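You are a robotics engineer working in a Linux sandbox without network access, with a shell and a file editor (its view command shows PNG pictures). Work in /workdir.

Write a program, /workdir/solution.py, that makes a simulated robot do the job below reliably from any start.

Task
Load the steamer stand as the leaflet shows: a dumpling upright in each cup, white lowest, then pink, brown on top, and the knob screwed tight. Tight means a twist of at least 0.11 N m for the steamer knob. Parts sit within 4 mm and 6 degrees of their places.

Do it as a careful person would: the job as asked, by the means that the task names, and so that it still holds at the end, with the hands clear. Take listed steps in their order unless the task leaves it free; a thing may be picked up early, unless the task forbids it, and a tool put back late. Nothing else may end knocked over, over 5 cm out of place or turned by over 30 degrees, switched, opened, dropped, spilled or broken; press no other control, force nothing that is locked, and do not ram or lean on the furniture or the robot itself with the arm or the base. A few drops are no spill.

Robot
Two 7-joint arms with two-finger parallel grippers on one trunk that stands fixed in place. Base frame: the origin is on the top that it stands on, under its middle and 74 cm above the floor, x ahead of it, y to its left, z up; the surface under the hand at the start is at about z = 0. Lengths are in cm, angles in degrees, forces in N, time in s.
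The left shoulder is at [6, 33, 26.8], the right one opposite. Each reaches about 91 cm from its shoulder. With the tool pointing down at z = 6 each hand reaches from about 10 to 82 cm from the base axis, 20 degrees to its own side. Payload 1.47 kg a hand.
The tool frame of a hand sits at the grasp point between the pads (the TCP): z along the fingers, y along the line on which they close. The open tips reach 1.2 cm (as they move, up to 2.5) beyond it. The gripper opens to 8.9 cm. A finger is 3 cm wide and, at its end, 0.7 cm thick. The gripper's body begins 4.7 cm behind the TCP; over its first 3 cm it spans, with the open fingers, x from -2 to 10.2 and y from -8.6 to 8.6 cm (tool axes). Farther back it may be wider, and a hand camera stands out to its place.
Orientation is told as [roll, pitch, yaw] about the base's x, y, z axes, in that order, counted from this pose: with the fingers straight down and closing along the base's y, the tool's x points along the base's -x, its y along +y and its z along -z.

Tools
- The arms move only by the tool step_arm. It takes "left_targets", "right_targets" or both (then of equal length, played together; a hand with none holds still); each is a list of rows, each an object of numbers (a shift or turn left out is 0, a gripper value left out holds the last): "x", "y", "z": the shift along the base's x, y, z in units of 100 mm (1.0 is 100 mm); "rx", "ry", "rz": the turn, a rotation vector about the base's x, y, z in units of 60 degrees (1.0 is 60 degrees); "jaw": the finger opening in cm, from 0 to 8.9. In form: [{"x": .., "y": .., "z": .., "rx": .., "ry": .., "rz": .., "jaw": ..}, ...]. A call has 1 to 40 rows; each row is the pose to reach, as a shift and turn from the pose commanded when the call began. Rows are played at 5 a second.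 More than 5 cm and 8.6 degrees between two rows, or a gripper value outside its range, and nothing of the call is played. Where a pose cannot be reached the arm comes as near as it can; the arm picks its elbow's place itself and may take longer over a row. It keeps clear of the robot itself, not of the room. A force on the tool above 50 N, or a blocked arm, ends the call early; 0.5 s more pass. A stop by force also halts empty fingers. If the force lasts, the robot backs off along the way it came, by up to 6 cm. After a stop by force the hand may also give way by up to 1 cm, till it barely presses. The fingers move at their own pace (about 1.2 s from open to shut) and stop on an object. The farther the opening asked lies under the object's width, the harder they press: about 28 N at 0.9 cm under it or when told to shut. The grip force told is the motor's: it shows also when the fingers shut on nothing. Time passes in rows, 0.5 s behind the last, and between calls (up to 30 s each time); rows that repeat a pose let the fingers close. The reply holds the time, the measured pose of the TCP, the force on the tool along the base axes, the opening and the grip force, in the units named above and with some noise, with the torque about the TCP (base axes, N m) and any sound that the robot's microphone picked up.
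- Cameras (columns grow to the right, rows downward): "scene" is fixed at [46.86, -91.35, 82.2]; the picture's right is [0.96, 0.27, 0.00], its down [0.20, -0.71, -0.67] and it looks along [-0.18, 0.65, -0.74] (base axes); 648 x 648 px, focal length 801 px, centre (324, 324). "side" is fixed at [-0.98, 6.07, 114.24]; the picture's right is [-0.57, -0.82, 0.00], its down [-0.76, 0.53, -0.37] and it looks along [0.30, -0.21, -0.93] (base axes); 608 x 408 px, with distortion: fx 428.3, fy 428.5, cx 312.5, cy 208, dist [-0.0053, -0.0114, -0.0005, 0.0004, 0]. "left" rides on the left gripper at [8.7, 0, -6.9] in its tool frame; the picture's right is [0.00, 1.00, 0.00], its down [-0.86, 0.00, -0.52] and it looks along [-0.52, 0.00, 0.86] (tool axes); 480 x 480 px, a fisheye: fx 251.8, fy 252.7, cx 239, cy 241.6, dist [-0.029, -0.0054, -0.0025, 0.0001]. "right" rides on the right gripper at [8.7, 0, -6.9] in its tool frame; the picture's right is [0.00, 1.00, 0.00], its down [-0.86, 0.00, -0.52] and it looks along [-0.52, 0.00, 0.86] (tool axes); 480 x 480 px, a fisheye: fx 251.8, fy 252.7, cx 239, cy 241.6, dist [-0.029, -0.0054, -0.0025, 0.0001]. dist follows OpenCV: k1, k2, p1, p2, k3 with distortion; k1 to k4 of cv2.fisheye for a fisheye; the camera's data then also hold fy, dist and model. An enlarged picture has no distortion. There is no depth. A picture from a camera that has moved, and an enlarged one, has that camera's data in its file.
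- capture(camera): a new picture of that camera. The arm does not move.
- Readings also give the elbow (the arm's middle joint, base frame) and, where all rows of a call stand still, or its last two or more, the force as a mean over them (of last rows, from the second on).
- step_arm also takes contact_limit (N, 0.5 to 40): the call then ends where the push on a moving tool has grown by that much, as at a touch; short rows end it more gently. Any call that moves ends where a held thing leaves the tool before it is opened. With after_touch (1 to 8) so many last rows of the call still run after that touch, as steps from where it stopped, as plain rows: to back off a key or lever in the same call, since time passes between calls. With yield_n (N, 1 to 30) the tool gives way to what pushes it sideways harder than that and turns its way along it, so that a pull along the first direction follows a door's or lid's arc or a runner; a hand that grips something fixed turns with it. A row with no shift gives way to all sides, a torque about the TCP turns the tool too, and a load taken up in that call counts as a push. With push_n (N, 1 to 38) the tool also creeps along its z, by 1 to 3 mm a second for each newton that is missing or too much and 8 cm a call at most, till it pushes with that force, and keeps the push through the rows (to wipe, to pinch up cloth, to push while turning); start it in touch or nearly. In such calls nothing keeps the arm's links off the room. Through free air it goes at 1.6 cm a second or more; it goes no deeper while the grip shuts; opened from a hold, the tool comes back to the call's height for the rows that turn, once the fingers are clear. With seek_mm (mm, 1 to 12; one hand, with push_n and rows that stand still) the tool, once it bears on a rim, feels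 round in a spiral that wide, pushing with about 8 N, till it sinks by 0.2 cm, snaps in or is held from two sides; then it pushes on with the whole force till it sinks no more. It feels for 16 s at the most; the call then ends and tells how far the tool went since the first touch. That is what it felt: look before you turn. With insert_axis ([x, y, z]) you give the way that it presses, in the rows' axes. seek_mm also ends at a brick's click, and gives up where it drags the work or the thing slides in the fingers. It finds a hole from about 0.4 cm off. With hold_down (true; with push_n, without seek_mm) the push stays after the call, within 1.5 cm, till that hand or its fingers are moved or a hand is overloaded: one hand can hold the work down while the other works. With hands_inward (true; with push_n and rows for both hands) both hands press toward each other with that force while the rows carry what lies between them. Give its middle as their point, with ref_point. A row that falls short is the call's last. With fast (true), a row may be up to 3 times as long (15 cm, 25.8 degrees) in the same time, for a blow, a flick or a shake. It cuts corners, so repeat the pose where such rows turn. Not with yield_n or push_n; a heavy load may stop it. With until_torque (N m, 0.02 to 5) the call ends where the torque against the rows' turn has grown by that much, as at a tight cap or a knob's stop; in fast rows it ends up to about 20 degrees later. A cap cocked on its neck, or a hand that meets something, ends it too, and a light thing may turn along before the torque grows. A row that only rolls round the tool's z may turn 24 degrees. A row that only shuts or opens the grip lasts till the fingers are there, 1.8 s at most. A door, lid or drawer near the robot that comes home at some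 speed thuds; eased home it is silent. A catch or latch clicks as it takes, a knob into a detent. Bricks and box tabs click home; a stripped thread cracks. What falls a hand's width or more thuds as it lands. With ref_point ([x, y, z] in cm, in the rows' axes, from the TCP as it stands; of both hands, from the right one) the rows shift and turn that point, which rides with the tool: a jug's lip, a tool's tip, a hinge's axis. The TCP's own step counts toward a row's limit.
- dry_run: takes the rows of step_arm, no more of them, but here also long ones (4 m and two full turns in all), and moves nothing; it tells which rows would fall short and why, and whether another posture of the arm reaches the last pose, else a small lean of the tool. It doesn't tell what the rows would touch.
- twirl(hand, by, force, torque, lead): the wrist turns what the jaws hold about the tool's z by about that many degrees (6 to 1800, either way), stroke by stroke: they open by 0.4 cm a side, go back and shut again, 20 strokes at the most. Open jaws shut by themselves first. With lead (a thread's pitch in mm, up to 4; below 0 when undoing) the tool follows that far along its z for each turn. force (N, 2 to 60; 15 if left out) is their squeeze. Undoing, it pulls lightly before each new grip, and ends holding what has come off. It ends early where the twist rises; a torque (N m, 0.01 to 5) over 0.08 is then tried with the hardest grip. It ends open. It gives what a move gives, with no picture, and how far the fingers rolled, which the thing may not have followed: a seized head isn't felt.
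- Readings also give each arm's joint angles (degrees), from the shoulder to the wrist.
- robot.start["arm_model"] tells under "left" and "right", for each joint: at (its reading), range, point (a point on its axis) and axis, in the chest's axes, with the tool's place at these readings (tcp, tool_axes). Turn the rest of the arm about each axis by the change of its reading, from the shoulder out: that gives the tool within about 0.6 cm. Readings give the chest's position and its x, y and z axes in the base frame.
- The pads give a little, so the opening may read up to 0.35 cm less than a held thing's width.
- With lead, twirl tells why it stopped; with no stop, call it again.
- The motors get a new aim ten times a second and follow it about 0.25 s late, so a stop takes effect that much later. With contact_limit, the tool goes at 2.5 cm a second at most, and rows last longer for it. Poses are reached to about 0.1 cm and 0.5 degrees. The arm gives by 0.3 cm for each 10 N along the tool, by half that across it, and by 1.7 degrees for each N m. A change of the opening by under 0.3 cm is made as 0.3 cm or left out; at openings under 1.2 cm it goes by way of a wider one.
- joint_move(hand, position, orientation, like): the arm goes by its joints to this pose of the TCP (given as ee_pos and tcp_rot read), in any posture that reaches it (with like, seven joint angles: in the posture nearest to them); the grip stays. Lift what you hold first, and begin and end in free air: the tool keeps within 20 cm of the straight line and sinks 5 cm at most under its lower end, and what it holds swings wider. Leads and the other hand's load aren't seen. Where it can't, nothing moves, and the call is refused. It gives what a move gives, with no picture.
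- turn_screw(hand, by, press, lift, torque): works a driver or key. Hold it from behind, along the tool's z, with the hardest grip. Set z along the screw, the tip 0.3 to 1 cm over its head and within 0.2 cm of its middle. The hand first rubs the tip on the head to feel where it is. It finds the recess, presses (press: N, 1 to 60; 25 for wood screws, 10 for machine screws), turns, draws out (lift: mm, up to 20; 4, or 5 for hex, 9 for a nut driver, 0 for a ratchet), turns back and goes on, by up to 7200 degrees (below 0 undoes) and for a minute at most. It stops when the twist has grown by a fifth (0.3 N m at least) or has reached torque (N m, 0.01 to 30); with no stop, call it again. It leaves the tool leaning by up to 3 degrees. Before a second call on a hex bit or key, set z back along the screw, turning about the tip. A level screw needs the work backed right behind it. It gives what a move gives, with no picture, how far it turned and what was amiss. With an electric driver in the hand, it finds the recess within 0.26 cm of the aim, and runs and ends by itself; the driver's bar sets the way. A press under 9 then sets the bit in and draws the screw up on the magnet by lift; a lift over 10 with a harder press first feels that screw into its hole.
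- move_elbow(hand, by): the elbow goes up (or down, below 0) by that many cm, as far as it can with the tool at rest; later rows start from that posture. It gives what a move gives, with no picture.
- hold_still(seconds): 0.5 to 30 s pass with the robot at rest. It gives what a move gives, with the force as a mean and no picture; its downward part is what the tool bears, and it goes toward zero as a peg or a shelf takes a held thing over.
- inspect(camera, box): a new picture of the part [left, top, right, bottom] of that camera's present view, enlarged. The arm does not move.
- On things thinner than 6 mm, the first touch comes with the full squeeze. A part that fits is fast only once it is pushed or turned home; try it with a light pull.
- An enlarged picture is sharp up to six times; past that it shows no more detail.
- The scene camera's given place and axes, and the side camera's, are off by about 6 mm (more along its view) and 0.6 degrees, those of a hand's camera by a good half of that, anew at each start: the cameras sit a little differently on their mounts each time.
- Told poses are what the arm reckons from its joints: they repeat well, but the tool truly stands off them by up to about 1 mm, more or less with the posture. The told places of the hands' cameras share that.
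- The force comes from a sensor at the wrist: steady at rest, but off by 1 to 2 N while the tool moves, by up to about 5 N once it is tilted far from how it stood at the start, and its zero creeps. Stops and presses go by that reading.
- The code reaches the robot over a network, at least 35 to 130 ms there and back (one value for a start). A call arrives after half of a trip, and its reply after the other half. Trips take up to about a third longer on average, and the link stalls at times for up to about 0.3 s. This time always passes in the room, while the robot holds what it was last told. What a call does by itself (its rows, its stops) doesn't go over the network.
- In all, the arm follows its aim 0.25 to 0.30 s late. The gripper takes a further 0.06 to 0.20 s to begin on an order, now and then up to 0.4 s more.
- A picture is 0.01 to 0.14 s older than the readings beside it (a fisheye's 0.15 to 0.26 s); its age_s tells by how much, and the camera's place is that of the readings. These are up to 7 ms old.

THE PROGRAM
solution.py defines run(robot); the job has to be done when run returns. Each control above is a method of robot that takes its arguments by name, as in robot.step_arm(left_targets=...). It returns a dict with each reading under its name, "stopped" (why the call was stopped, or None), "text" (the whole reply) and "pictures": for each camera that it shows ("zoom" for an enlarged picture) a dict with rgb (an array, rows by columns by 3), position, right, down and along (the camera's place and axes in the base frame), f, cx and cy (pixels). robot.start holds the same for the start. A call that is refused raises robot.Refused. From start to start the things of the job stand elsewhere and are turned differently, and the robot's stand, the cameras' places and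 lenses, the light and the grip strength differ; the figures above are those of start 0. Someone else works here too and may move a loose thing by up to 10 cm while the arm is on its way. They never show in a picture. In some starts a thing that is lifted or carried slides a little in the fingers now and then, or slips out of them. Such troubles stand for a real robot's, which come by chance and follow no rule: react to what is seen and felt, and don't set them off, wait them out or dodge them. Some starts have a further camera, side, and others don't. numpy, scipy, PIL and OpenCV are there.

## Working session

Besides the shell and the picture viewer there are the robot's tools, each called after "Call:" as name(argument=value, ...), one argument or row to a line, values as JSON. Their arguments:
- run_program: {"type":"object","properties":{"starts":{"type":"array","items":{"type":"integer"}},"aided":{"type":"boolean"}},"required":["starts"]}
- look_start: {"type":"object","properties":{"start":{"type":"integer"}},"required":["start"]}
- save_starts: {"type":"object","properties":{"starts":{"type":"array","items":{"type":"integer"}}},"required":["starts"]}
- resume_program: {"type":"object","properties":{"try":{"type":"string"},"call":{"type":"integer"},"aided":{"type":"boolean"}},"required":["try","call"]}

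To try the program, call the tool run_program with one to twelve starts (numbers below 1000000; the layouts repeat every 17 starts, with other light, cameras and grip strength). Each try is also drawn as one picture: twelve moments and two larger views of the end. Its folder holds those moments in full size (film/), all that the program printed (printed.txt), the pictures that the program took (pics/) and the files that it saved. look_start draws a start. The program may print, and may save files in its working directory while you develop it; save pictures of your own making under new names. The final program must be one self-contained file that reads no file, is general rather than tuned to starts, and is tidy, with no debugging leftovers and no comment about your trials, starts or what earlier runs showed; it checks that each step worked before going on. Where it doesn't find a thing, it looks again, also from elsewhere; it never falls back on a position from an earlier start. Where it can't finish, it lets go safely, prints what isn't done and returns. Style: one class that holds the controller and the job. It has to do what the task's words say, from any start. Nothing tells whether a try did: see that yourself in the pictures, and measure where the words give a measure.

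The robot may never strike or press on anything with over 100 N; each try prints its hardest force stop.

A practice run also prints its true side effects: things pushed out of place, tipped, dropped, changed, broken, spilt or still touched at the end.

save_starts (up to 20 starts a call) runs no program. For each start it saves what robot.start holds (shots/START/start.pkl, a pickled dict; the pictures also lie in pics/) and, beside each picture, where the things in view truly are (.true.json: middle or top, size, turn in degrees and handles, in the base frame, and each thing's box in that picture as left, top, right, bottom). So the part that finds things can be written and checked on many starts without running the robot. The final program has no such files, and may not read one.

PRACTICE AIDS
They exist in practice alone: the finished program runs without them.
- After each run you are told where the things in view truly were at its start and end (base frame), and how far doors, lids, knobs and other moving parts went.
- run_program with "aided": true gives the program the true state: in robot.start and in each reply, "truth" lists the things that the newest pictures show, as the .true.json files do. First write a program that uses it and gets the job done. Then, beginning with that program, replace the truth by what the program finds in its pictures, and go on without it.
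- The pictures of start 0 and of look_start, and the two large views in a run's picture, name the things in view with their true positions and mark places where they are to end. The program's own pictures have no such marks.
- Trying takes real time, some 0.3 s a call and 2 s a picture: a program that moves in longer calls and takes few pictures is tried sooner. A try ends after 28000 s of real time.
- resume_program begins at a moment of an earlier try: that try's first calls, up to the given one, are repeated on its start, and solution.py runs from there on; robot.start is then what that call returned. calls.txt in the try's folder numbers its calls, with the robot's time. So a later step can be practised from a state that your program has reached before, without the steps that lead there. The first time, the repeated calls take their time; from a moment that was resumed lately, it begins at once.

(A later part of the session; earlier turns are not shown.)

```bash
cd /workdir; cat src/85_hand.py src/70_look.py
```

```text
    # ------------------------------------------------------------------ handling

    @staticmethod
    def grips(kind):
        """For each grip on an upright thing: the tool's axes at all azimuths, its foot in the tool frame, a cost."""
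        azimuths = HUB_AZIMUTHS if kind == "plate" else AZIMUTHS
        return [(leaning(azimuths, tilt), np.array([x, 0, z]) - leaning(0, tilt).T @ UP * height, cost)
                for tilt, height, x, z, cost in GRIPS[kind]]

    def rise_at(self, thing):
        """The way up from a thing to where the arm may swing: clear of the stack, and of the arm's own base."""
        place = thing["place"]
        if apart(place, self.stand["place"]) < PLATE_RADIUS:
            return max(ROD_TOP + 0.5 - place[2], 7) * UP
        if thing["kind"] == "plate" and apart(place, self.stand["place"]) < 2 * PLATE_RADIUS:
            return 7 * UP + 4.5 * unit((place - self.stand["place"]) * [1, 1, 0])
        near, aside = (PLATE_RADIUS + 0.8, 3.0) if thing["kind"] == "plate" else (3.2, 4.5)
        if self.gap_to_pedestal(place + 5 * UP) < near:
            return 7 * UP + aside * unit(self.from_pedestal(place) * [1, 1, 0])
        return 7 * UP

    def approaches(self, thing, slack=0.15, onward=lambda rots, offset: 0):
        """Ways to come at a standing thing; onward tells what a grip costs where the thing is to go."""
        kind, ways = thing["kind"], []
        for rots, offset, cost in self.grips(kind):
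            offset = offset - rots[0].T @ UP * DROPS[0] * self.in_cup(thing)
            there = self.stations(thing["place"], offset, thing["rot"] @ rots, self.rise_at(thing),
                                  JAWS[kind][0], kind, [thing], slack)
            cost += onward(rots, offset) if there else 0
            ways += [dict(way, cost=way["cost"] + cost) for way in there if cost < 99]
            if any(way["cost"] < 6 for way in ways):
                break
        return ways

    def rescues(self, thing, slack=0.15):
        """Ways to come at a toppled thing, across its axis; best are those from which the hand can stand it up."""
        kind, axis, ways = thing["kind"], thing["rot"][:, 2], []
        for lean in LEANS:
            rots = leaning(heading(axis) + AZIMUTHS, lean)
            skew = abs(rots[:, :, 1] @ axis)
            pinch = PINCH - rots[0].T @ UP * 0.35 * abs(np.sin(np.radians(lean)))
            for way in self.stations(middle(thing), pinch, rots[skew < (0.2 if slack > 0 else 2)], self.rise_at(thing),
                                     JAWS[kind][0], kind, [thing], slack):
                held = way["rot"].T @ thing["rot"]
                left = tilt_of(leaning(0, np.arange(LEANS[0], LEANS[-1] + 1)) @ held).min()
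                cost = way["cost"] + 10 * abs(held[1, 2]) + left / 12 + 8 * (left > RIGHTING[kind]) + abs(lean) / 60
                ways.append(dict(way, cost=cost, offset=pinch - MIDDLE * held[:, 2]))
        return ways

    def hover(self, ways):
        """Go to the top of the best of these ways that the arm can get to."""
        def effort(way):
            return way["cost"] + np.linalg.norm(way["q"] - self.joints(self.hand)) / 400 + self.rng.uniform(0, whim)

        whim = max(self.scatter() - 2, 0)
        for way in sorted(ways, key=effort)[:4]:
            if self.travel(self.hand, way["q"]):
                self.settle()
                return way
        raise Setback("the arm finds no way there")

    def gripping(self, kind):
        """Whether the fingers feel as they do on this kind of thing."""
        least, most = JAWS[kind][3]
        return least < self.opening(self.hand) < most and self.state[self.hand + "_grasp_force"] > 1.0

    def close_on(self, thing, way):
        """Bring the fingers down round a thing and close them."""
        goal = thing["place"] - way["rot"] @ way["offset"]
        if self.glide(goal, way["rot"], pace=0.5, rest=1, contact_limit=4):
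            if not toppled(thing) or np.linalg.norm(self.pose(self.hand)[0] - goal) > 0.6:
                raise Setback("the fingers met something on their way to the %s" % named(thing))
            self.shift(0.15 * UP)
        self.set_jaw(JAWS[thing["kind"]][1])
        self.note("gripped", thing)
        if not self.gripping(thing["kind"]):
            raise Setback("the fingers did not get hold of the %s" % named(thing))

    def fetch(self, things, plan, stand_up=True):
        """Take one of these things along a way that plan(thing, slack) offers; a toppled one is stood up first."""
        if not things:
            raise Setback("the next part is not in sight")
        things = sorted(things, key=lambda thing: (thing["kind"] == "knob", toppled(thing),
                                                   apart(thing["place"], self.stand["place"])))
        for slack in (0.15, -0.1, -0.35):
            for thing in things:
                for _ in range(8):
                    was = dict(thing)
                    ways = (self.rescues if toppled(was) else plan)(thing, slack)
                    if not ways:
                        break
                    self.set_jaw(JAWS[thing["kind"]][0])
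                    way = self.hover(ways)
                    if not self.lies_as(thing, was, 1.2):
                        continue
                    self.glide(thing["place"] - way["rot"] @ way["offset"] + way["rise"] / 2, way["rot"], rest=3)
                    if not self.lies_as(thing, was, 0.4):
                        self.shift(way["rise"] / 2)
                        continue
                    self.pick(thing, way)
                    if not (stand_up and toppled(was)):
                        return thing
                    self.put_down()
        raise Setback("the hand has no way to the %s" % named(things[0]))

    def lies_as(self, thing, was, reach):
        """Look at a thing again; True if it lies much as it was thought to."""
        self.locate(thing, reach)
        leeway = 15 if thing["kind"] in PROFILES else 4
        return apart(middle(was), middle(thing)) < 0.8 and tilt_of(was["rot"].T @ thing["rot"]) < leeway

    def pick(self, thing, way):
        """Take a thing along a way to it, and lift it."""
        self.close_on(thing, way)
        self.take_hold(thing)
        self.shift(way["rise"] / 10, pace=0.2)
        self.shift(way["rise"] * 0.9, pace=1.2, rest=2)
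        self.check_held()

    def take_hold(self, thing):
        tool, axes = self.pose(self.hand)
        thing["in_hand"] = (thing["place"] - tool) @ axes, axes.T @ thing["rot"]
        self.held = thing

    def locate(self, thing, reach):
        if not self.measure(thing, reach=reach):
            raise Setback("the %s is not where it was" % named(thing))

    def check_held(self, view=None):
        if not (self.gripping(self.held["kind"]) and self.measure_held(view)):
            raise Setback("the %s has slipped in the fingers" % named(self.held))

    def carrying(self, foot, rise, yaws=AZIMUTHS, slack=0.15):
        """Ways to set the held thing down upright at foot, turned to one of the yaws."""
        (offset, rot), kind = self.held["in_hand"], self.held["kind"]
        return self.stations(foot, offset, turn(2, yaws) @ rot.T, rise * UP, JAWS[kind][2], kind, slack=slack)

    def hold_at(self, foot, yaw=None, **options):
        """Bring the held thing's foot to a place, upright, and turned to yaw if one is given."""
        offset, rot = self.held["in_hand"]
        now = self.pose(self.hand)[1] @ rot
        righted = Rotation.align_vectors(UP, now[:, 2])[0].as_matrix() @ now
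        if yaw is not None:
            righted = turn(2, wrap(yaw - heading(righted[:, 0]), 90)) @ righted
        return self.glide(foot - righted @ rot.T @ offset, righted @ rot.T, **options)

    def held_pose(self):
        (tool, axes), (offset, rot) = self.pose(self.hand), self.held["in_hand"]
        return tool + axes @ offset, axes @ rot

    def let_go(self, foot):
        """Open the fingers; the thing is then taken to stand at foot."""
        thing = self.held
        thing.update(place=foot, rot=turn(2, heading(self.held_pose()[1][:, 0])))
        self.held = None
        self.set_jaw(JAWS[thing["kind"]][2])

    def free_spots(self, radius):
        """Some spots of the bare table with room for a thing, the best first."""
        spots = grid((24, 52), (-76, self.border), 1.5).reshape(-1, 3)
        cost = (crowding(self.elbow_room(spots) - radius - 0.5, 6)
                + np.linalg.norm(spots - self.pose(self.hand)[0], axis=1) / 40
                + 3 * (np.linalg.norm(spots - self.stand["place"], axis=1) < 20))
        if self.tray:
            cost += 99 * (self.outside_tray(spots) < 0)
        return [spots[k] for k in np.argsort(cost)[:60:10] if cost[k] < 99]

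    def landings(self):
        """Ways to set the held thing on the table: upright, or so that it stands up, or else lying handier."""
        kind, (offset, rot) = self.held["kind"], self.held["in_hand"]
        spots = self.free_spots(PLATE_RADIUS if kind == "plate" else 3.0)
        turns = [turn(2, AZIMUTHS) @ rot.T] + [leaning(AZIMUTHS, lean) for lean in np.linspace(LEANS[0], LEANS[-1], 16)]
        for rots in sorted(turns, key=lambda rots: tilt_of(rots[0] @ rot)):
            tilt = tilt_of(rots[0] @ rot)
            if tilt > RIGHTING[kind] and all(abs(tilt - lying) > 8 for lying in TOPPLED.get(kind, ())):
                continue
            height = MIDDLE * (rots[0] @ rot)[2, 2] - underside(kind, rots[0] @ rot)
            for spot in spots:
                ways = self.stations(spot + (height + 0.15) * UP, offset + MIDDLE * rot[:, 2], rots, 7 * UP,
                                     JAWS[kind][0], kind)
                if tilt > RIGHTING[kind]:
                    ways = list({round(heading(way["rot"][:, 1]) / 40): way for way in ways[::-1]}.values())
                    for way in ways:
                        lying = dict(kind=kind, place=resting(kind, spot, way["rot"] @ rot), rot=way["rot"] @ rot)
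                        way["cost"] += min([later["cost"] for later in self.rescues(lying)], default=50)
                if ways:
                    return spot, ways
        raise Setback("no free spot was found for the %s" % named(self.held))

    def put_down(self):
        """Set the held thing on a free spot of the table, and see how it comes to rest."""
        thing, (spot, ways) = self.held, self.landings()
        self.hover(ways)
        if not self.gripping(thing["kind"]):
            raise Setback("the %s has slipped out of the fingers" % named(thing))
        self.measure_held()
        self.shift((1.5 - spot_under(thing)[2]) * UP, pace=0.5, contact_limit=3)
        if not self.state["stopped"]:
            self.shift(-1.35 * UP, pace=0.12, rest=1, contact_limit=2)
        thing["place"], thing["rot"] = self.held_pose()
        stands_up = tilt_of(thing["rot"]) <= RIGHTING[thing["kind"]] + 5
        rot = turn(2, heading(thing["rot"][:, 0])) if stands_up else thing["rot"]
        thing.update(place=resting(thing["kind"], spot_under(thing) * [1, 1, 0], rot), rot=rot)
        self.held = None
        self.set_jaw(JAWS[thing["kind"]][0])
        self.shift(7 * UP, pace=1.0, rest=2)
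        self.locate(thing, 1.8)
    # ------------------------------------------------------------------ pictures

    def as_view(self, picture):
        """A picture of the working hand's camera with its corrected pose and its edges."""
        told = np.array([picture["right"], picture["down"], picture["along"]])
        view = dict(told=(np.array(picture["position"]), Rotation.from_matrix(told).as_matrix()),
                    focal=np.array([picture["f"], picture.get("fy", picture["f"])]),
                    centre=np.array([picture["cx"], picture["cy"]]), fisheye=picture.get("dist"),
                    rgb=picture["rgb"], tool=self.pose(self.hand), opening=self.opening(self.hand),
                    joints={hand: self.joints(hand) for hand in self.arm}, **edge_field(tones(picture["rgb"])))
        return self.corrected(view, self.mount)

    @staticmethod
    def corrected(view, mount):
        """The view with its told pose shifted and turned by mount, in the camera's axes."""
        place, axes = view["told"]
        return dict(view, place=place + mount[:3] @ axes, axes=spun(mount[3:]) @ axes)

    def camera_at(self, place, rot):
        """The wide view that the working hand's camera has with the tool at this pose."""
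        was, faced = self.wide["tool"]
        told, axes = self.wide["told"]
        carry = rot @ faced.T
        return self.corrected(dict(self.wide, told=(place + carry @ (told - was), axes @ carry.T)), self.mount)

    def capture(self):
        return self.as_view(self.call("capture", camera=self.hand)["pictures"][self.hand])

    def enlarge(self, centre, radius):
        """A picture of a ball's worth of the scene, enlarged unless it is wide already."""
        view = self.camera_at(*self.pose(self.hand))
        sideways = np.linalg.svd([centre - view["place"]])[2][1:]
        pixels = project(view, centre + ring(radius, np.arange(0, 360, 30))[:, :2] @ sideways)
        half = max(np.ptp(pixels, axis=0).max() / 2, 30)
        if half > 135:
            return self.capture()
        middle = np.clip((pixels.min(0) + pixels.max(0)) / 2, half, np.array(view["rgb"].shape[1::-1]) - half)
        box = [int(round(v)) for v in (*(middle - half), *(middle + half))]
        return self.as_view(self.call("inspect", camera=self.hand, box=box)["pictures"]["zoom"])

    def go_and_look(self, spot, height, tilt, back=0.0, azimuths=range(0, 360, 15)):
        """Bring the camera to a height over spot, back cm aside, with the hand leaning by tilt."""
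        rots = leaning(np.array(azimuths), tilt)
        was, faced = self.wide["tool"]
        eyes = np.r_[spot[:2], 0] + ring(back, azimuths, height)
        _, q = self.postures(self.hand, eyes - rots @ (faced.T @ (self.wide["told"][0] - was)), rots)
        self.travel_to_any(self.hand, q)

    def look_round(self, plate, stations):
        """Pictures of a plate from stations (height, tilt, back, side, leeway); sides count from the arm's base."""
        views, toward = [], heading(self.arm[self.hand]["points"][0] - plate["place"])
        for height, tilt, back, side, leeway in stations:
            try:
                self.go_and_look(plate["place"], height, tilt, back, toward + side + np.arange(-leeway, leeway + 1, 15))
            except Setback:
                continue
            self.settle()
            views.append(self.enlarge(plate["place"] + DECK * UP, PLATE_RADIUS + 1))
        if len(views) < 3:
            raise Setback("the camera cannot be brought round a plate")
        return views

    def unhidden(self, view, points, things):
        """Which points the view shows past the robot, the room and these things."""
        cover = [body_balls(thing["kind"], thing["place"], thing["rot"]) for thing in things]
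        for hand, q in view["joints"].items():
            centres, radii, _ = self.arm_balls(hand, q, hand_balls(view["opening"] if hand == self.hand else 8.9))
            cover.append(np.c_[centres[0], radii])
        cover = np.vstack(cover) - [*view["place"], 0]
        cover = cover[np.linalg.norm(cover[:, :3], axis=1) > cover[:, 3] + 1.5]
        away, sight = np.linalg.norm(cover[:, :3], axis=1), unit(points - view["place"])
        along, length = sight @ cover[:, :3].T, np.linalg.norm(points - view["place"], axis=-1, keepdims=True)
        hit = (along > 0) & (along < length) & (away ** 2 - along ** 2 < (cover[:, 3] + 0.02 * away) ** 2)
        way = points[..., None, :] - sight[..., None, :] * np.minimum(np.arange(0, 25, 4.0), length)[..., None]
        return ~hit.any(-1) & (self.gap_to_room(way).min(-1) > -0.5) & in_picture(view, points)

    # ------------------------------------------------------------------ measuring

    def fit(self, thing, views, freedom, reach, shape=np.eye(3), calibrate=False):
        """Fit a thing's outline to the edges in views: its foot, its axes and the mean agreement.

        The rows of freedom are the likely shifts and turns, about its foot; shape squashes it.
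        With calibrate, the camera's place on its mount is fitted too.
        """
        others = [other for other in self.things if other is not thing and other["kind"] != "stand"
                  and (other["kind"] != "plate" or other["place"][2] > thing["place"][2] + 0.2)]
        loose = np.array([0.4, 0.4, 0.7, 0.4, 0.4, 0.4] if calibrate else [])
        x = np.zeros(len(loose) + len(freedom))

        def unpack(x):
            change = x[len(loose):] @ np.array(freedom)
            mount = self.mount + x[:6] * loose if calibrate else self.mount
            foot, rot = thing["place"] + change[:3], spun(change[3:]) @ thing["rot"]
            seen = [self.corrected(view, mount) for view in views]
            return mount, foot, rot, [(view, *outline(thing["kind"], foot, rot @ shape, view["place"]))
                                      for view in seen]

        def misfit(x):
            off = np.concatenate([((project(view, points) - pixels) * normals).sum(1)
                                  for (view, points, _), (pixels, normals, _) in zip(unpack(x)[3], edges)])
            off *= 3 / reach
            return np.r_[weights * np.sign(off) * np.sqrt(np.log1p(off ** 2)), x * 0.7]

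        while reach > 0.1:
            edges = [nearest_edges(*shown, reach) for shown in unpack(x)[3]]
            visible = np.concatenate([self.unhidden(view, points, others) for view, points, _ in unpack(x)[3]])
            weights = visible * np.concatenate([weight for *_, weight in edges])
            x = least_squares(misfit, x, method="lm", diff_step=1e-4, max_nfev=150).x
            reach *= 0.7
        self.mount, foot, rot, shown = unpack(x)
        support = np.concatenate([near_agreement(*seen) for seen in shown])
        return foot, rot, (support * visible).sum() / max(visible.sum(), 0.25 * len(visible))

    @staticmethod
    def search(kind, view, poses, shifts, shape=np.eye(3)):
        """Of these poses (foot, axes), each moved by these shifts, the one whose outline suits the view best."""
        best, shifts = (-9, *poses[0]), shifts.reshape(-1, 1, 3)
        for foot, rot in poses:
            points, tangents = outline(kind, foot, rot @ shape, view["place"])
            keep = in_picture(view, points)
            if keep.any():
                score = agreement(view, points[keep] + shifts, tangents[keep]).mean(1)
                if score.max() > best[0]:
                    best = score.max(), foot + shifts[score.argmax(), 0], rot
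        return best[1:]

    def settled(self, thing, view, reach, rots):
        """The pose (foot, axes, agreement) of a thing at rest near its place, turned about as one of rots."""
        kind, before, spot = thing["kind"], dict(thing), spot_under(thing)
        thing["place"], thing["rot"] = self.search(kind, view, [(resting(kind, spot, rot), rot) for rot in rots],
                                                   grid((-reach, reach + 0.01), (-reach, reach + 0.01), 0.1))
        axis = thing["rot"][:, 2]
        freedom = list(np.diag([0.5, 0.5, 0.02, 0, 0, 10])[[0, 1, 2, 5] if kind == "plate" else [0, 1]])
        if 20 < tilt_of(thing["rot"]) < 170:
            freedom += [np.r_[0.1 * UP, 0, 0, 0]] + pivots(MIDDLE * axis, (UP, 15), (unit(np.cross(axis, UP)), 6))
        found = self.fit(thing, [view], np.diag([0.5, 0.5, 0.3, 2, 2, 5]) if propped(before) else freedom, 0.3)
        thing.update(before)
        return found

    def askew(self, plate, view, reach):
        """The pose (foot, axes, agreement) of a plate near its place that may lie at any height and tilt."""
        before, shifts = dict(plate), grid((-reach - 1, reach + 1), (-reach - 1, reach + 1), 0.15)
        foot, _ = self.search("rim", view, [(np.r_[plate["place"][:2], lift], np.eye(3))
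                                            for lift in np.arange(0, 5, 0.5)], shifts)
        found = []
        for rot in turn(2, np.arange(0, 90, 10)):
            plate.update(place=foot, rot=rot)
            found.append(self.fit(plate, [view], np.diag([1, 1, 2, 15, 15, 15]), 1.0))
        plate.update(before)
        return max(found, key=lambda pose: pose[2])

    def measure(self, thing, view=None, reach=1.0, yaws=NEAR_YAW, least=0.45):
        """Look at a thing at rest and bring its pose up to date; False if it is not there."""
        kind, close_up = thing["kind"], view is None
        view = view or self.enlarge(middle(thing), {"plate": PLATE_RADIUS, "stand": FOOT_RADIUS}.get(kind, 2.2) + reach)
        foot, rot, support = self.settled(thing, view, reach,
                                          [np.eye(3)] if kind in PROFILES else turn(2, yaws) @ thing["rot"])
        self.note("measure", dict(thing, place=foot, rot=rot), view, support)
        if kind == "plate" and "tier" not in thing and support < 0.76:
            found = self.askew(thing, view, reach)
            self.note("askew", dict(thing, place=found[0], rot=found[1]), found[2])
            if found[2] > max(support + 0.12, 0.6):
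                foot, rot, support = found
        marks = marked(view, kind, foot, rot) if kind in MARKS else 1
        if toppled(thing) or marks < (0.7 if kind == "knob" else 0.45):
            tilts = TOPPLED[kind] + (WEDGED if self.in_cup(thing) or spot_under(thing)[2] > 1 else ())
            lying = [self.settled(thing, view, reach, turn(2, sector + np.arange(0, 60, 15)) @ turn(1, tilt))
                     for tilt in tilts for sector in range(0, 360 if tilt < 180 else 1, 60)]
            # A slight lean has to be plain to see, and a toppled thing most likely lies as it was last seen.
            merits = [agreed + marked(view, kind, place, axes) - 0.15 * (tilt_of(axes) < 80)
                      + 0.15 * (toppled(thing) and axes[:, 2] @ thing["rot"][:, 2] > 0.9)
                      for place, axes, agreed in lying]
            self.note("lying", dict(thing, place=lying[np.argmax(merits)][0], rot=lying[np.argmax(merits)][1]), lying[np.argmax(merits)][2], marks, max(merits))
            if max(merits) > support + marks:
                foot, rot, support = lying[np.argmax(merits)]
        elif close_up and kind in COLOURS and support < 0.55:
            # The pleats are plain, but in the shade the outline is faint.
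            foot, rot, support = self.settled(thing, halved(view), reach, [np.eye(3)])
        if support >= least:
            thing.update(place=foot, rot=rot)
        return support >= least

    def measure_held(self, view=None):
        """Look at the thing in the fingers and bring its pose there up to date; False if it is not seen."""
        thing, (tool, axes) = self.held, self.pose(self.hand)
        kind, (foot, rot) = thing["kind"], self.held_pose()
        plate, across, level = kind == "plate", axes[:, 1], np.cross(axes[:, 1], UP)
        view = view or self.enlarge(foot + MIDDLE * rot[:, 2], 9 if plate else 3.2)
        squash = max(1 - self.opening(self.hand) / 3.37, 0) * (kind in COLOURS)
        shape = np.eye(3) - squash * np.outer(across @ rot, across @ rot)
        shifts = [0.1 * across] + ([0.2 * level, 0.2 * UP] if plate else [0.3 * UP])
        turns = [(across, 3 if plate else 2)] + [(axes[:, 0], 0.5), (rot[:, 2], 3)] * plate
        pinch = tool + axes[:, 2] * 1.5 - foot
        freedom = [np.r_[shift, 0, 0, 0] for shift in shifts] + pivots(pinch, *turns)
        thing.update(place=foot, rot=rot)
        found = self.fit(thing, [view], freedom, 0.5, shape)
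        if found[2] < 0.55:
            # It may have sagged, swung or spun between the fingers.
            swings = [spun(across * swing) @ spun(rot[:, 2] * spin) for swing in range(-21, 22, 3)
                      for spin in (range(-42, 43, 6) if plate else (0,))]
            poses = [(foot + pinch - swing @ pinch, swing @ rot) for swing in swings]
            sags = np.outer(np.arange(-1.8, 0.5, 0.1), UP)
            thing["place"], thing["rot"] = self.search(kind, view, poses, sags, shape)
            found = max(found, self.fit(thing, [view], freedom, 0.5, shape), key=lambda found: found[2])
        self.note("held", dict(thing, place=found[0], rot=found[1]), view, found[2])
        if found[2] >= 0.42:
            foot, rot = found[:2]
        thing.update(place=foot, rot=rot, in_hand=((foot - tool) @ axes, axes.T @ rot))
        return found[2] >= 0.42

    def measure_rod(self):
        """Where the end of the rod stands in the hub of the top plate, which leaves it some play."""
        rod = upright("rod", self.stand["place"] + KNOB_SEAT * UP)
        view = self.enlarge(rod["place"] + 0.6 * UP, 1.6)
        rod["place"] = self.search("rod", view, [(rod["place"], rod["rot"])],
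                                   grid((-0.24, 0.25), (-0.24, 0.25), 0.03))[0]
        foot, _, support = self.fit(rod, [view], np.diag([0.05, 0.05, 0, 0, 0, 0])[:2], 0.11)
        self.note("rod", dict(rod, place=foot), view, support)
        return foot * [1, 1, 0] if support > 0.4 else self.stand["place"]

    def note(self, *what):
        pass

    def calibrate(self):
        """Find how the camera sits on its mount, from a plate seen from several sides."""
        plate = min(self.loose("plate"), key=lambda thing: apart(thing["place"], (34, -12)), default=None)
        if plate is None:
            raise Setback("no plate is in sight")
        views = self.look_round(plate, [(26, -20, -3, 0, 180), (23, 0, 9, -110, 30), (23, 0, 9, 0, 30),
                                        (23, 0, 9, 110, 30), (16, 35, 16, 0, 180)])
        self.mount = np.zeros(6)
        freedom = np.diag([1, 1, 0.01, 0, 0, 10])[[0, 1, 2, 5]]
        plate["place"], plate["rot"], support = self.fit(plate, views, freedom, 1.1, calibrate=True)
        self.note("calibrate", plate, views, support)
        if support < 0.5:
            self.mount = np.zeros(6)
            raise Setback("the plate did not stay still while the camera was calibrated")
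```

```bash
cd /workdir; cat src/10_head.py src/30_class.py; cat dev/e27.py; cat dev/t35.py; ls runs | tail -12
```

```text
"""Load the steamer stand: three plates, four dumplings on each, then the knob.

Lengths are in cm and angles in degrees, in the robot's base frame. The right arm does the work
and its hand camera does the looking; the left arm keeps out of the way.
"""
import cv2
import numpy as np
from scipy.optimize import least_squares
from scipy.spatial.transform import Rotation

UP = np.array([0.0, 0.0, 1.0])
TOOL_DOWN = np.diag([-1.0, 1.0, -1.0])

# The parts. Heights count from a part's foot; profiles are rows of (height, radius).
FOOT_RADIUS, FOOT_TOP, COLLAR_TOP, ROD_RADIUS, ROD_TOP = 6.2, 0.35, 1.2, 0.3, 16.2
PLATE_RADIUS, DECK, HUB_RADIUS, HUB_TOP = 7.8, 1.4, 0.9, 4.6
CUP_CIRCLE, CUP_RADIUS, CUP_FLOOR = 4.7, 2.7, 0.26
KNOB_SEAT = COLLAR_TOP + 3 * HUB_TOP
DUMPLING = np.array([(0.0, 1.13), (0.33, 1.56), (0.85, 1.74), (1.55, 1.73), (2.3, 1.32), (2.93, 0.58), (3.5, 0.08)])
KNOB = np.array([(0.0, 0.9), (0.55, 0.9), (0.97, 1.5), (2.2, 1.5), (2.6, 1.2)])
ROD_END = np.array([(0.0, 0.3), (1.03, 0.3), (1.2, 0.19)])
COLOURS = ("white", "pink", "brown")
COUNTS = {"plate": 3, "knob": 1, **{colour: 4 for colour in COLOURS}}
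PROFILES = {"knob": KNOB, "rod": ROD_END, **{colour: DUMPLING for colour in COLOURS}}
# Small things: the height of their middle, and the tilts that they lie at on a flat top when toppled.
MIDDLE, TOPPLED = 1.4, {"knob": (54, 90, 127, 180), **{colour: (137,) for colour in COLOURS}}
# In a cup, or on other things, they also come to rest at these.
WEDGED = (35, 70, 110)
# The tilts from which things stand up by themselves.
RIGHTING = {"knob": 20, "plate": 20, **{colour: 42 for colour in COLOURS}}
# Finger openings: to come round a thing, to hold it, to let it go, and the range that it holds them at.
JAWS = {"plate": (3.6, 0.0, 3.2, (1.3, 2.1)), "stand": (3.0, 0.0, 3.0, (0.2, 1.0)), "knob": (4.4, 0.0, 4.0, (2.3, 3.4)),
        **{colour: (4.6, 2.55, 3.8, (2.4, 3.6)) for colour in COLOURS}}
# Sides to come from. A hub has eight flats: it keeps its turn in the fingers only on a flat or on a corner.
AZIMUTHS, HUB_AZIMUTHS = np.arange(0, 360, 10.0), np.arange(0, 360, 22.5)
# The turns at which a plate is looked for; it is the same again after a quarter turn.
NEAR_YAW, ANY_YAW = np.arange(-9, 10, 3.0), np.arange(-45, 45, 3.0)
# Grips, best first: the hand's lean, a height on the thing's axis, the tool's x and z there, and a cost.
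DUMPLING_GRIPS = [(tilt, height, 0.85, 2.45, cost) for tilt, height, cost in (
    (20, 0.85, 0), (14, 0.85, 0), (27, 0.85, 0.5), (33, 0.85, 1), (14, 1.1, 4))]
GRIPS = {"plate": [(37, 4.05, -0.3, 1.0, 0)], "stand": [(25, ROD_TOP - 2.5, 0, 1.0, 0)],
         "knob": [(tilt, 1.0, 0, 2.45, tilt / 20) for tilt in (0, 12, 24, 33)],
         **{colour: DUMPLING_GRIPS for colour in COLOURS}}
# How far the hand can lean at the table: away from its camera, and toward it.
LEANS = (-62, -54, -44, -30, -15, 0, 15, 30, 37, 43)
# Where a toppled thing's middle is held, in the tool frame.
PINCH = np.array([0, 0, 1.95])
# How high over a cup's floor a dumpling is let go, and how far the opening fingers draw it toward the hand.
DROPS, DRAW = (0.5, 0.8, 1.05), 0.15
# Aims round the rod's end, the likeliest first: along the line of sight, and across it.
PECKS = sorted(((0.11 * i, 0.11 * j) for i in range(-2, 3) for j in range(-2, 3) if i * i + j * j <= 5),
               key=lambda aim: np.hypot(aim[0], 1.3 * aim[1]))
# The knob is run down in strokes, then tightened to a twist (N m) under a push (N) that keeps the stand still.
STROKE, TWIST, PUSH = 90.0, 0.22, 13.0
# How far the hand moves aside for each newton that it drags the knob with.
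GIVE = 0.012

# Colours are logarithmic (brightness, red - green, yellow - blue) and count from the table's.
OPPONENT = np.array([[1, 1, 1], [4, -4, 0], [2, 2, -4]], np.float32).T / 3
TONES = {"white": (0.13, -0.06, -0.1), "pink": (-0.33, 0.72, -0.06), "brown": (-0.8, 0.28, 0.14),
         "knob": (-0.8, -0.06, -0.2)}
# On a plate they count from its steel.
TINTS = {"steel": (0, 0, 0), "white": (0, 0.02, 0.058), "pink": (-0.5, 0.82, 0.12), "brown": (-0.9, 0.37, 0.34),
         "knob": (-1.1, 0, 0)}
TONE_SPREAD = np.array([0.3, 0.07, 0.05])

# The surroundings.
TRAY_HALF, TRAY_CORNER, TRAY_RIM, TRAY_FLOOR = np.array([14.0, 10.5]), 2.0, (1.0, 1.4), 0.4
LEAFLET_WIDTH, LEAFLET_RISE = 43.0, np.array([15.0, 0.0, 26.0])
COUNTER_TOP, COUNTER_SLAB, COUNTER_GAP = 16.7, 3.1, 2.0
MAST = [((-12, -3.5, 0), (8.5, 3.5, 12)), ((-60, -3, 0), (2.5, 3, 130))]
# The solid parts of an arm's base, as upright cylinders (ahead of its axis, radius, bottom, top).
PEDESTAL = np.array([(0, 6.4, -9, 3.3), (1.8, 6.4, 3.3, 8.9), (1.1, 6.0, 8.9, 20), (-7, 3.5, -9, 8)])
MAP_PITCH = 0.2
PARKED = np.array([-35.0, -30, 0, 120, 0, 90, 0])

# Arm links as rows of balls, with all joints at zero, from the shoulder:
# (link, first centre, last centre, first radius, last radius, count).
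LINKS = [
    (0, (0, 0, -24), (0, 0, -13), 5.9, 5.8, 5),
    (0, (0, 0, -30), (0, 0, -30), 7.4, 7.4, 1),
    (0, (-7, 0, -22), (-7, 0, -22), 3.5, 3.5, 1),
    (1, (0, 0, -10), (0, 0, 0), 4.8, 5.2, 4),
    (2, (0, 7.5, 0), (0, 7, 13), 5.0, 4.8, 4),
    (2, (0, 2, 13.5), (0, 0, 18), 5.0, 4.9, 2),
    (3, (0, 0, 21), (5.25, 0, 29.3), 4.9, 5.2, 3),
    (4, (5.25, -7, 29.3), (-2.5, -6, 39), 4.6, 4.6, 4),
    (4, (-2.5, -1, 41), (-2.5, 0, 46), 4.8, 4.6, 2),
    (5, (-2.5, 0, 49), (-2.5, -6, 56), 4.5, 3.6, 3),
    (5, (-2.5, -6.5, 59.5), (-2.5, -5.5, 63.55), 3.4, 4.2, 2),
    (6, (-2.5, 0, 63.55), (-10.1, 0, 62), 4.6, 4.8, 3),
    (6, (-10.1, 0, 65), (-10.1, 0, 71), 4.2, 4.0, 3),
]
# Hand body, side box, camera and its bracket as rows of balls in the tool frame.
HAND_BODY = [
    ((0.3, -3, -6.9), (0.3, 3, -6.9), 2.5, 2.5, 4),
    ((-1.5, -4, -5.3), (-1.5, 4, -5.3), 0.6, 0.6, 7),
    ((0.3, -2.3, -10), (0.3, 2.3, -10), 3.1, 3.1, 3),
    ((0, -1.4, -13.5), (0, 1.4, -13.5), 3.8, 3.8, 2),
    ((0, -4.3, -16.5), (0, -4.3, -16.5), 1.4, 1.4, 1),
    ((-4.9, -2, -8.8), (-4.9, 2, -8.8), 0.9, 0.9, 5),
    ((-4.7, -1.6, -11.1), (-4.7, 1.6, -11.1), 1.3, 1.3, 3),
    ((4.2, 0, -11.9), (7.4, 0, -9.7), 0.9, 0.9, 4),
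    ((9.2, 0, -8.2), (9.2, 0, -8.2), 2.2, 2.2, 1),
]


def unit(v):
    v = np.asarray(v, float)
    return v / np.maximum(np.linalg.norm(v, axis=-1, keepdims=True), 1e-12)


def turn(axis, degrees):
    """Rotation matrices about base axis 0, 1 or 2."""
    a = np.radians(np.asarray(degrees, float))
    i, j = (axis + 1) % 3, (axis + 2) % 3
    m = np.zeros(a.shape + (3, 3))
    m[..., axis, axis] = 1
    m[..., i, i] = m[..., j, j] = np.cos(a)
    m[..., j, i] = np.sin(a)
    m[..., i, j] = -np.sin(a)
    return m


def spun(vector):
    """Rotation matrix of a rotation vector."""
    return Rotation.from_rotvec(vector, degrees=True).as_matrix()


def heading(v):
    return np.degrees(np.arctan2(v[1], v[0]))


def tilt_of(rot):
    return np.degrees(np.arccos(np.clip(rot[..., 2, 2], -1, 1)))


def apart(a, b):
    """Distance of two points as seen from above."""
    return np.hypot(a[0] - b[0], a[1] - b[1])


def upright(kind, place):
    return dict(kind=kind, place=place, rot=np.eye(3))


def named(thing):
    return thing["kind"] + " dumpling" * (thing["kind"] in COLOURS)


def middle(thing):
    return thing["place"] + MIDDLE * thing["rot"][:, 2]


def toppled(thing):
    return bool(thing["kind"] in TOPPLED and tilt_of(thing["rot"]) > 20)


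def propped(thing):
    """Whether a loose plate lies partly or wholly on something else."""
    return bool(thing["kind"] == "plate" and "tier" not in thing
                and (thing["place"][2] > 0.2 or tilt_of(thing["rot"]) > 0.1))


def underside(kind, rot):
    """Height of a thing's lowest point, counted from its foot."""
    if kind not in PROFILES:
        return 0.0
    heights, radii = PROFILES[kind].T
    return (heights * rot[2, 2] - radii * np.hypot(*rot[:2, 2])).min()


def resting(kind, spot, rot):
    """The foot of a thing with these axes that rests on a spot, its middle above it."""
    return spot - MIDDLE * rot[:, 2] * [1, 1, 0] - underside(kind, rot) * UP


def spot_under(thing):
    return np.r_[middle(thing)[:2], thing["place"][2] + underside(thing["kind"], thing["rot"])]


def pivots(pivot, *turns):
    """Rows of shift and turn for turns (axis, degrees) about a point, which counts from a thing's foot."""
    return [np.r_[np.cross(pivot, axis * np.radians(size)), axis * size] for axis, size in turns]


def leaning(azimuth, tilt):
    """Tool pointing down, its camera toward azimuth, the hand leaning that way by tilt."""
    return turn(2, np.asarray(azimuth) - 180) @ turn(1, -np.asarray(tilt)) @ TOOL_DOWN


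def wrap(angle, period=360.0):
    return (angle + period / 2) % period - period / 2


def ring(radius, angles, z=0.0):
    a = np.radians(np.asarray(angles, float))
    return np.stack([radius * np.cos(a), radius * np.sin(a), z + 0 * a], -1)


def balls(first, last, r_first, r_last, count):
    return np.linspace([*first, r_first], [*last, r_last], count)


def outside(side, above):
    """Distance from a prism, given the distances beyond its side and beyond its ends."""
    return np.hypot(np.maximum(side, 0), np.maximum(above, 0)) + np.minimum(np.maximum(side, above), 0)


def crowding(gap, plenty):
    """Cost of a gap: none when it is plenty, forbidding when there is none."""
    return 2 * np.clip(1 - gap / plenty, 0, 1) ** 2 + 99 * (gap < 0)


def fingertip(opening):
    """How far the fingertips reach beyond the TCP at this opening."""
    return -3.0 + np.sqrt(5.5 ** 2 - (opening / 2 - 0.9) ** 2)


def hand_balls(opening):
    """Balls (x, y, z, radius) that cover the hand, in the tool frame."""
    tip, rows = fingertip(opening), [balls(*row) for row in HAND_BODY]
    for s in (-1, 1):
        pad, back = s * (opening / 2 + 0.35), s * (opening / 2 + 0.75)
        rows += [balls((-1.25, pad, tip - 0.35), (1.25, pad, tip - 0.35), 0.38, 0.38, 5),
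                 balls((-1.25, pad, tip - 1.2), (-1.25, pad, tip - 3.5), 0.4, 0.4, 3),
                 balls((1.25, pad, tip - 1.2), (1.25, pad, tip - 3.5), 0.4, 0.4, 3),
                 balls((0, back, tip - 1.5), (0, back, tip - 3.5), 0.8, 0.8, 3),
                 balls((0, back + s * 0.3, tip - 4.8), (0, back + s * 3.2, tip - 7.5), 1.4, 1.2, 3)]
    return np.vstack(rows)


class Setback(Exception):
    """A step did not work out; the job looks again and tries anew."""


class Steamer:
    """Controller of both arms, and the job.

    A thing is a dict of its kind, the place of its foot and its axes (rot). Those on the stand
    have a tier, and the one in the fingers has its foot and axes in the tool frame (in_hand).
    """

    def __init__(self, robot):
        self.robot, self.state, self.hand = robot, dict(robot.start), "right"
        self.rng = np.random.default_rng(0)
        self.arm = {hand: self.read_arm_model(hand) for hand in ("left", "right")}
        self.mount = np.zeros(6)
        self.wide = self.as_view(robot.start["pictures"][self.hand])
        self.things, self.plates, self.twist = [], [], 0.0
        # The most parts that the stack has had, and how many tries in a row have not added to that.
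        self.reached, self.stalled = -1, 0
        self.stand = self.held = self.tray = self.leaflet = self.border = None
        # Until the room is mapped, the hand keeps high and away from the far wall.
        self.blocks = MAST + [((73, -300, 0), (200, 300, 200)), ((48, -300, 44), (200, -63, 200)),
                              ((60, -300, 0), (200, 300, 27))]
        self.clutter = 17.0



def run(robot):
    s = Dev(robot); rng = np.random.default_rng(int(abs(robot.start['pictures']['scene']['position'][0]) * 100)); out = []
    s.travel('left', PARKED); s.travel('right', np.array([-20., -30, 0, 120, 0, 90, 0]))
    def go(q):
        a = s.joints('left'); p, R = s.tool_at('left', q); t = s.state['t']
        try: r = Steamer.call(s, 'joint_move', hand='left', position=p[0].tolist(), orientation=Rotation.from_matrix(R[0] @ TOOL_DOWN).as_euler('xyz', degrees=True).tolist(), like=q.tolist())
        except robot.Refused as e: return dict(a=a, q=q, dt=None)
        if r['stopped']: _print(r['stopped']); raise SystemExit
        return dict(a=a, q=q, b=s.joints('left'), dt=r['t'] - t)
    def free(a, b):
        q = np.linspace(a, b, 15); P, R = s.tool_at('left', q)
        if P[:, 2].min() < 35 or P[:, 0].max() > 42 or P[:, 1].min() < 24 or P[:, 1].max() > 85 or P[:, 0].min() < -25 or tilt_of(R @ TOOL_DOWN).max() > 80 or s.joint_room('left', q).min() < 3: return False
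        p = s.arm_balls('left', q, hand_balls(8.9))[0]
        return p[..., 0].max() < 46 and s.travel_gap('left', q).min() > 0
    while len(out) < 110:
        c = rng.uniform([-110, -50, -60, 60, -60, 40, -120], [-20, 25, 60, 135, 60, 140, 120]); d = rng.uniform(15, 100) / 2 * rng.choice([-1, 1], 7) * rng.uniform(0.6, 1, 7)
        a, b = c - d, c + d; P = s.tool_at('left', np.linspace(a, b, 15))[0]
        if np.linalg.norm(P - np.linspace(P[0], P[-1], 15), axis=1).max() > 16 or P[:, 2].min() < P[[0, -1], 2].min() - 3.5 or abs(a - s.joints('left')).max() > 100: continue
        if not free(a, b) or not free(s.joints('left'), a): continue
        for q in np.linspace(s.joints('left'), a, int(abs(a - s.joints('left')).max() / 35) + 2)[1:]: go(q)
        s.settle()
        out.append([go(q) for q in (b, a, b, a)]); pickle.dump(out, open('legs.pkl', 'wb'))
exec(open('/workdir/dev/fake.py').read().split("if __name__=='__main__':\n  for")[0])
np.set_printoptions(precision=1)
s=make(2); s.put('right',[-20., -30, 0, 120, 0, 90, 0])
from scipy.spatial.transform import Slerp
def feats(h,a,b):
    q=np.linspace(a,b,31); P,R=s.tool_at(h,q); r=Rotation.from_matrix(R); sl=Slerp([0,1],r[[0,-1]])(np.linspace(0,1,31))
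    tip=P+R[:,:,2]*2.5; T=tilt_of(R@TOOL_DOWN); o=s.frames(h,q)[1]
    return dict(dmax=abs(a-b).max(),len=np.linalg.norm(P[0]-P[-1]),bow=np.linalg.norm(P-np.linspace(P[0],P[-1],31),axis=1).max(),sink=P[[0,-1],2].min()-P[:,2].min(),
      odev=np.degrees((r*sl.inv()).magnitude().max()),rot=np.degrees((r[0]*r[-1].inv()).magnitude()),gap=s.arm_gap(h,q,hand_balls(8.9)).min(),tiltup=T.max()-T[[0,-1]].max(),j2=min(abs(a[1]),abs(b[1])),wbow=np.linalg.norm(o[:,6]-np.linspace(o[0,6],o[-1,6],31),axis=1).max())
if __name__=='__main__':
  rows=[]
  for f in glob.glob('runs/058*/legs.pkl'):
    for L in pickle.load(open(f,'rb')):
        ex=np.array([m['dt']-0.8-abs(m['q']-m['a']).max()/50 if m['dt'] else 9 for m in L])
        r=np.where(ex>0.65,ex-0.8,ex); rows.append((np.median(r),ex,feats('left',L[0]['a'],L[0]['q'])))
  rows.sort(key=lambda r:-r[0]); print(len(rows),np.histogram([r[0] for r in rows],[-1,0,.05,.1,.15,.2,.3,.5,1,99])[0])
  for m,ex,F in rows[:26]: print('%.2f'%m,ex,' '.join('%s %.0f'%kv for kv in F.items()))
  print('high bow')
  for m,ex,F in sorted(rows,key=lambda r:-r[2]['bow'])[:14]: print('%.2f'%m,ex,' '.join('%s %.0f'%kv for kv in F.items()))
051_start83
051_start85
051_start86
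051_start87
052_start87
053_start87
054_start87
055_start87
056_start87
057_start87
058_start85
058_start87
```

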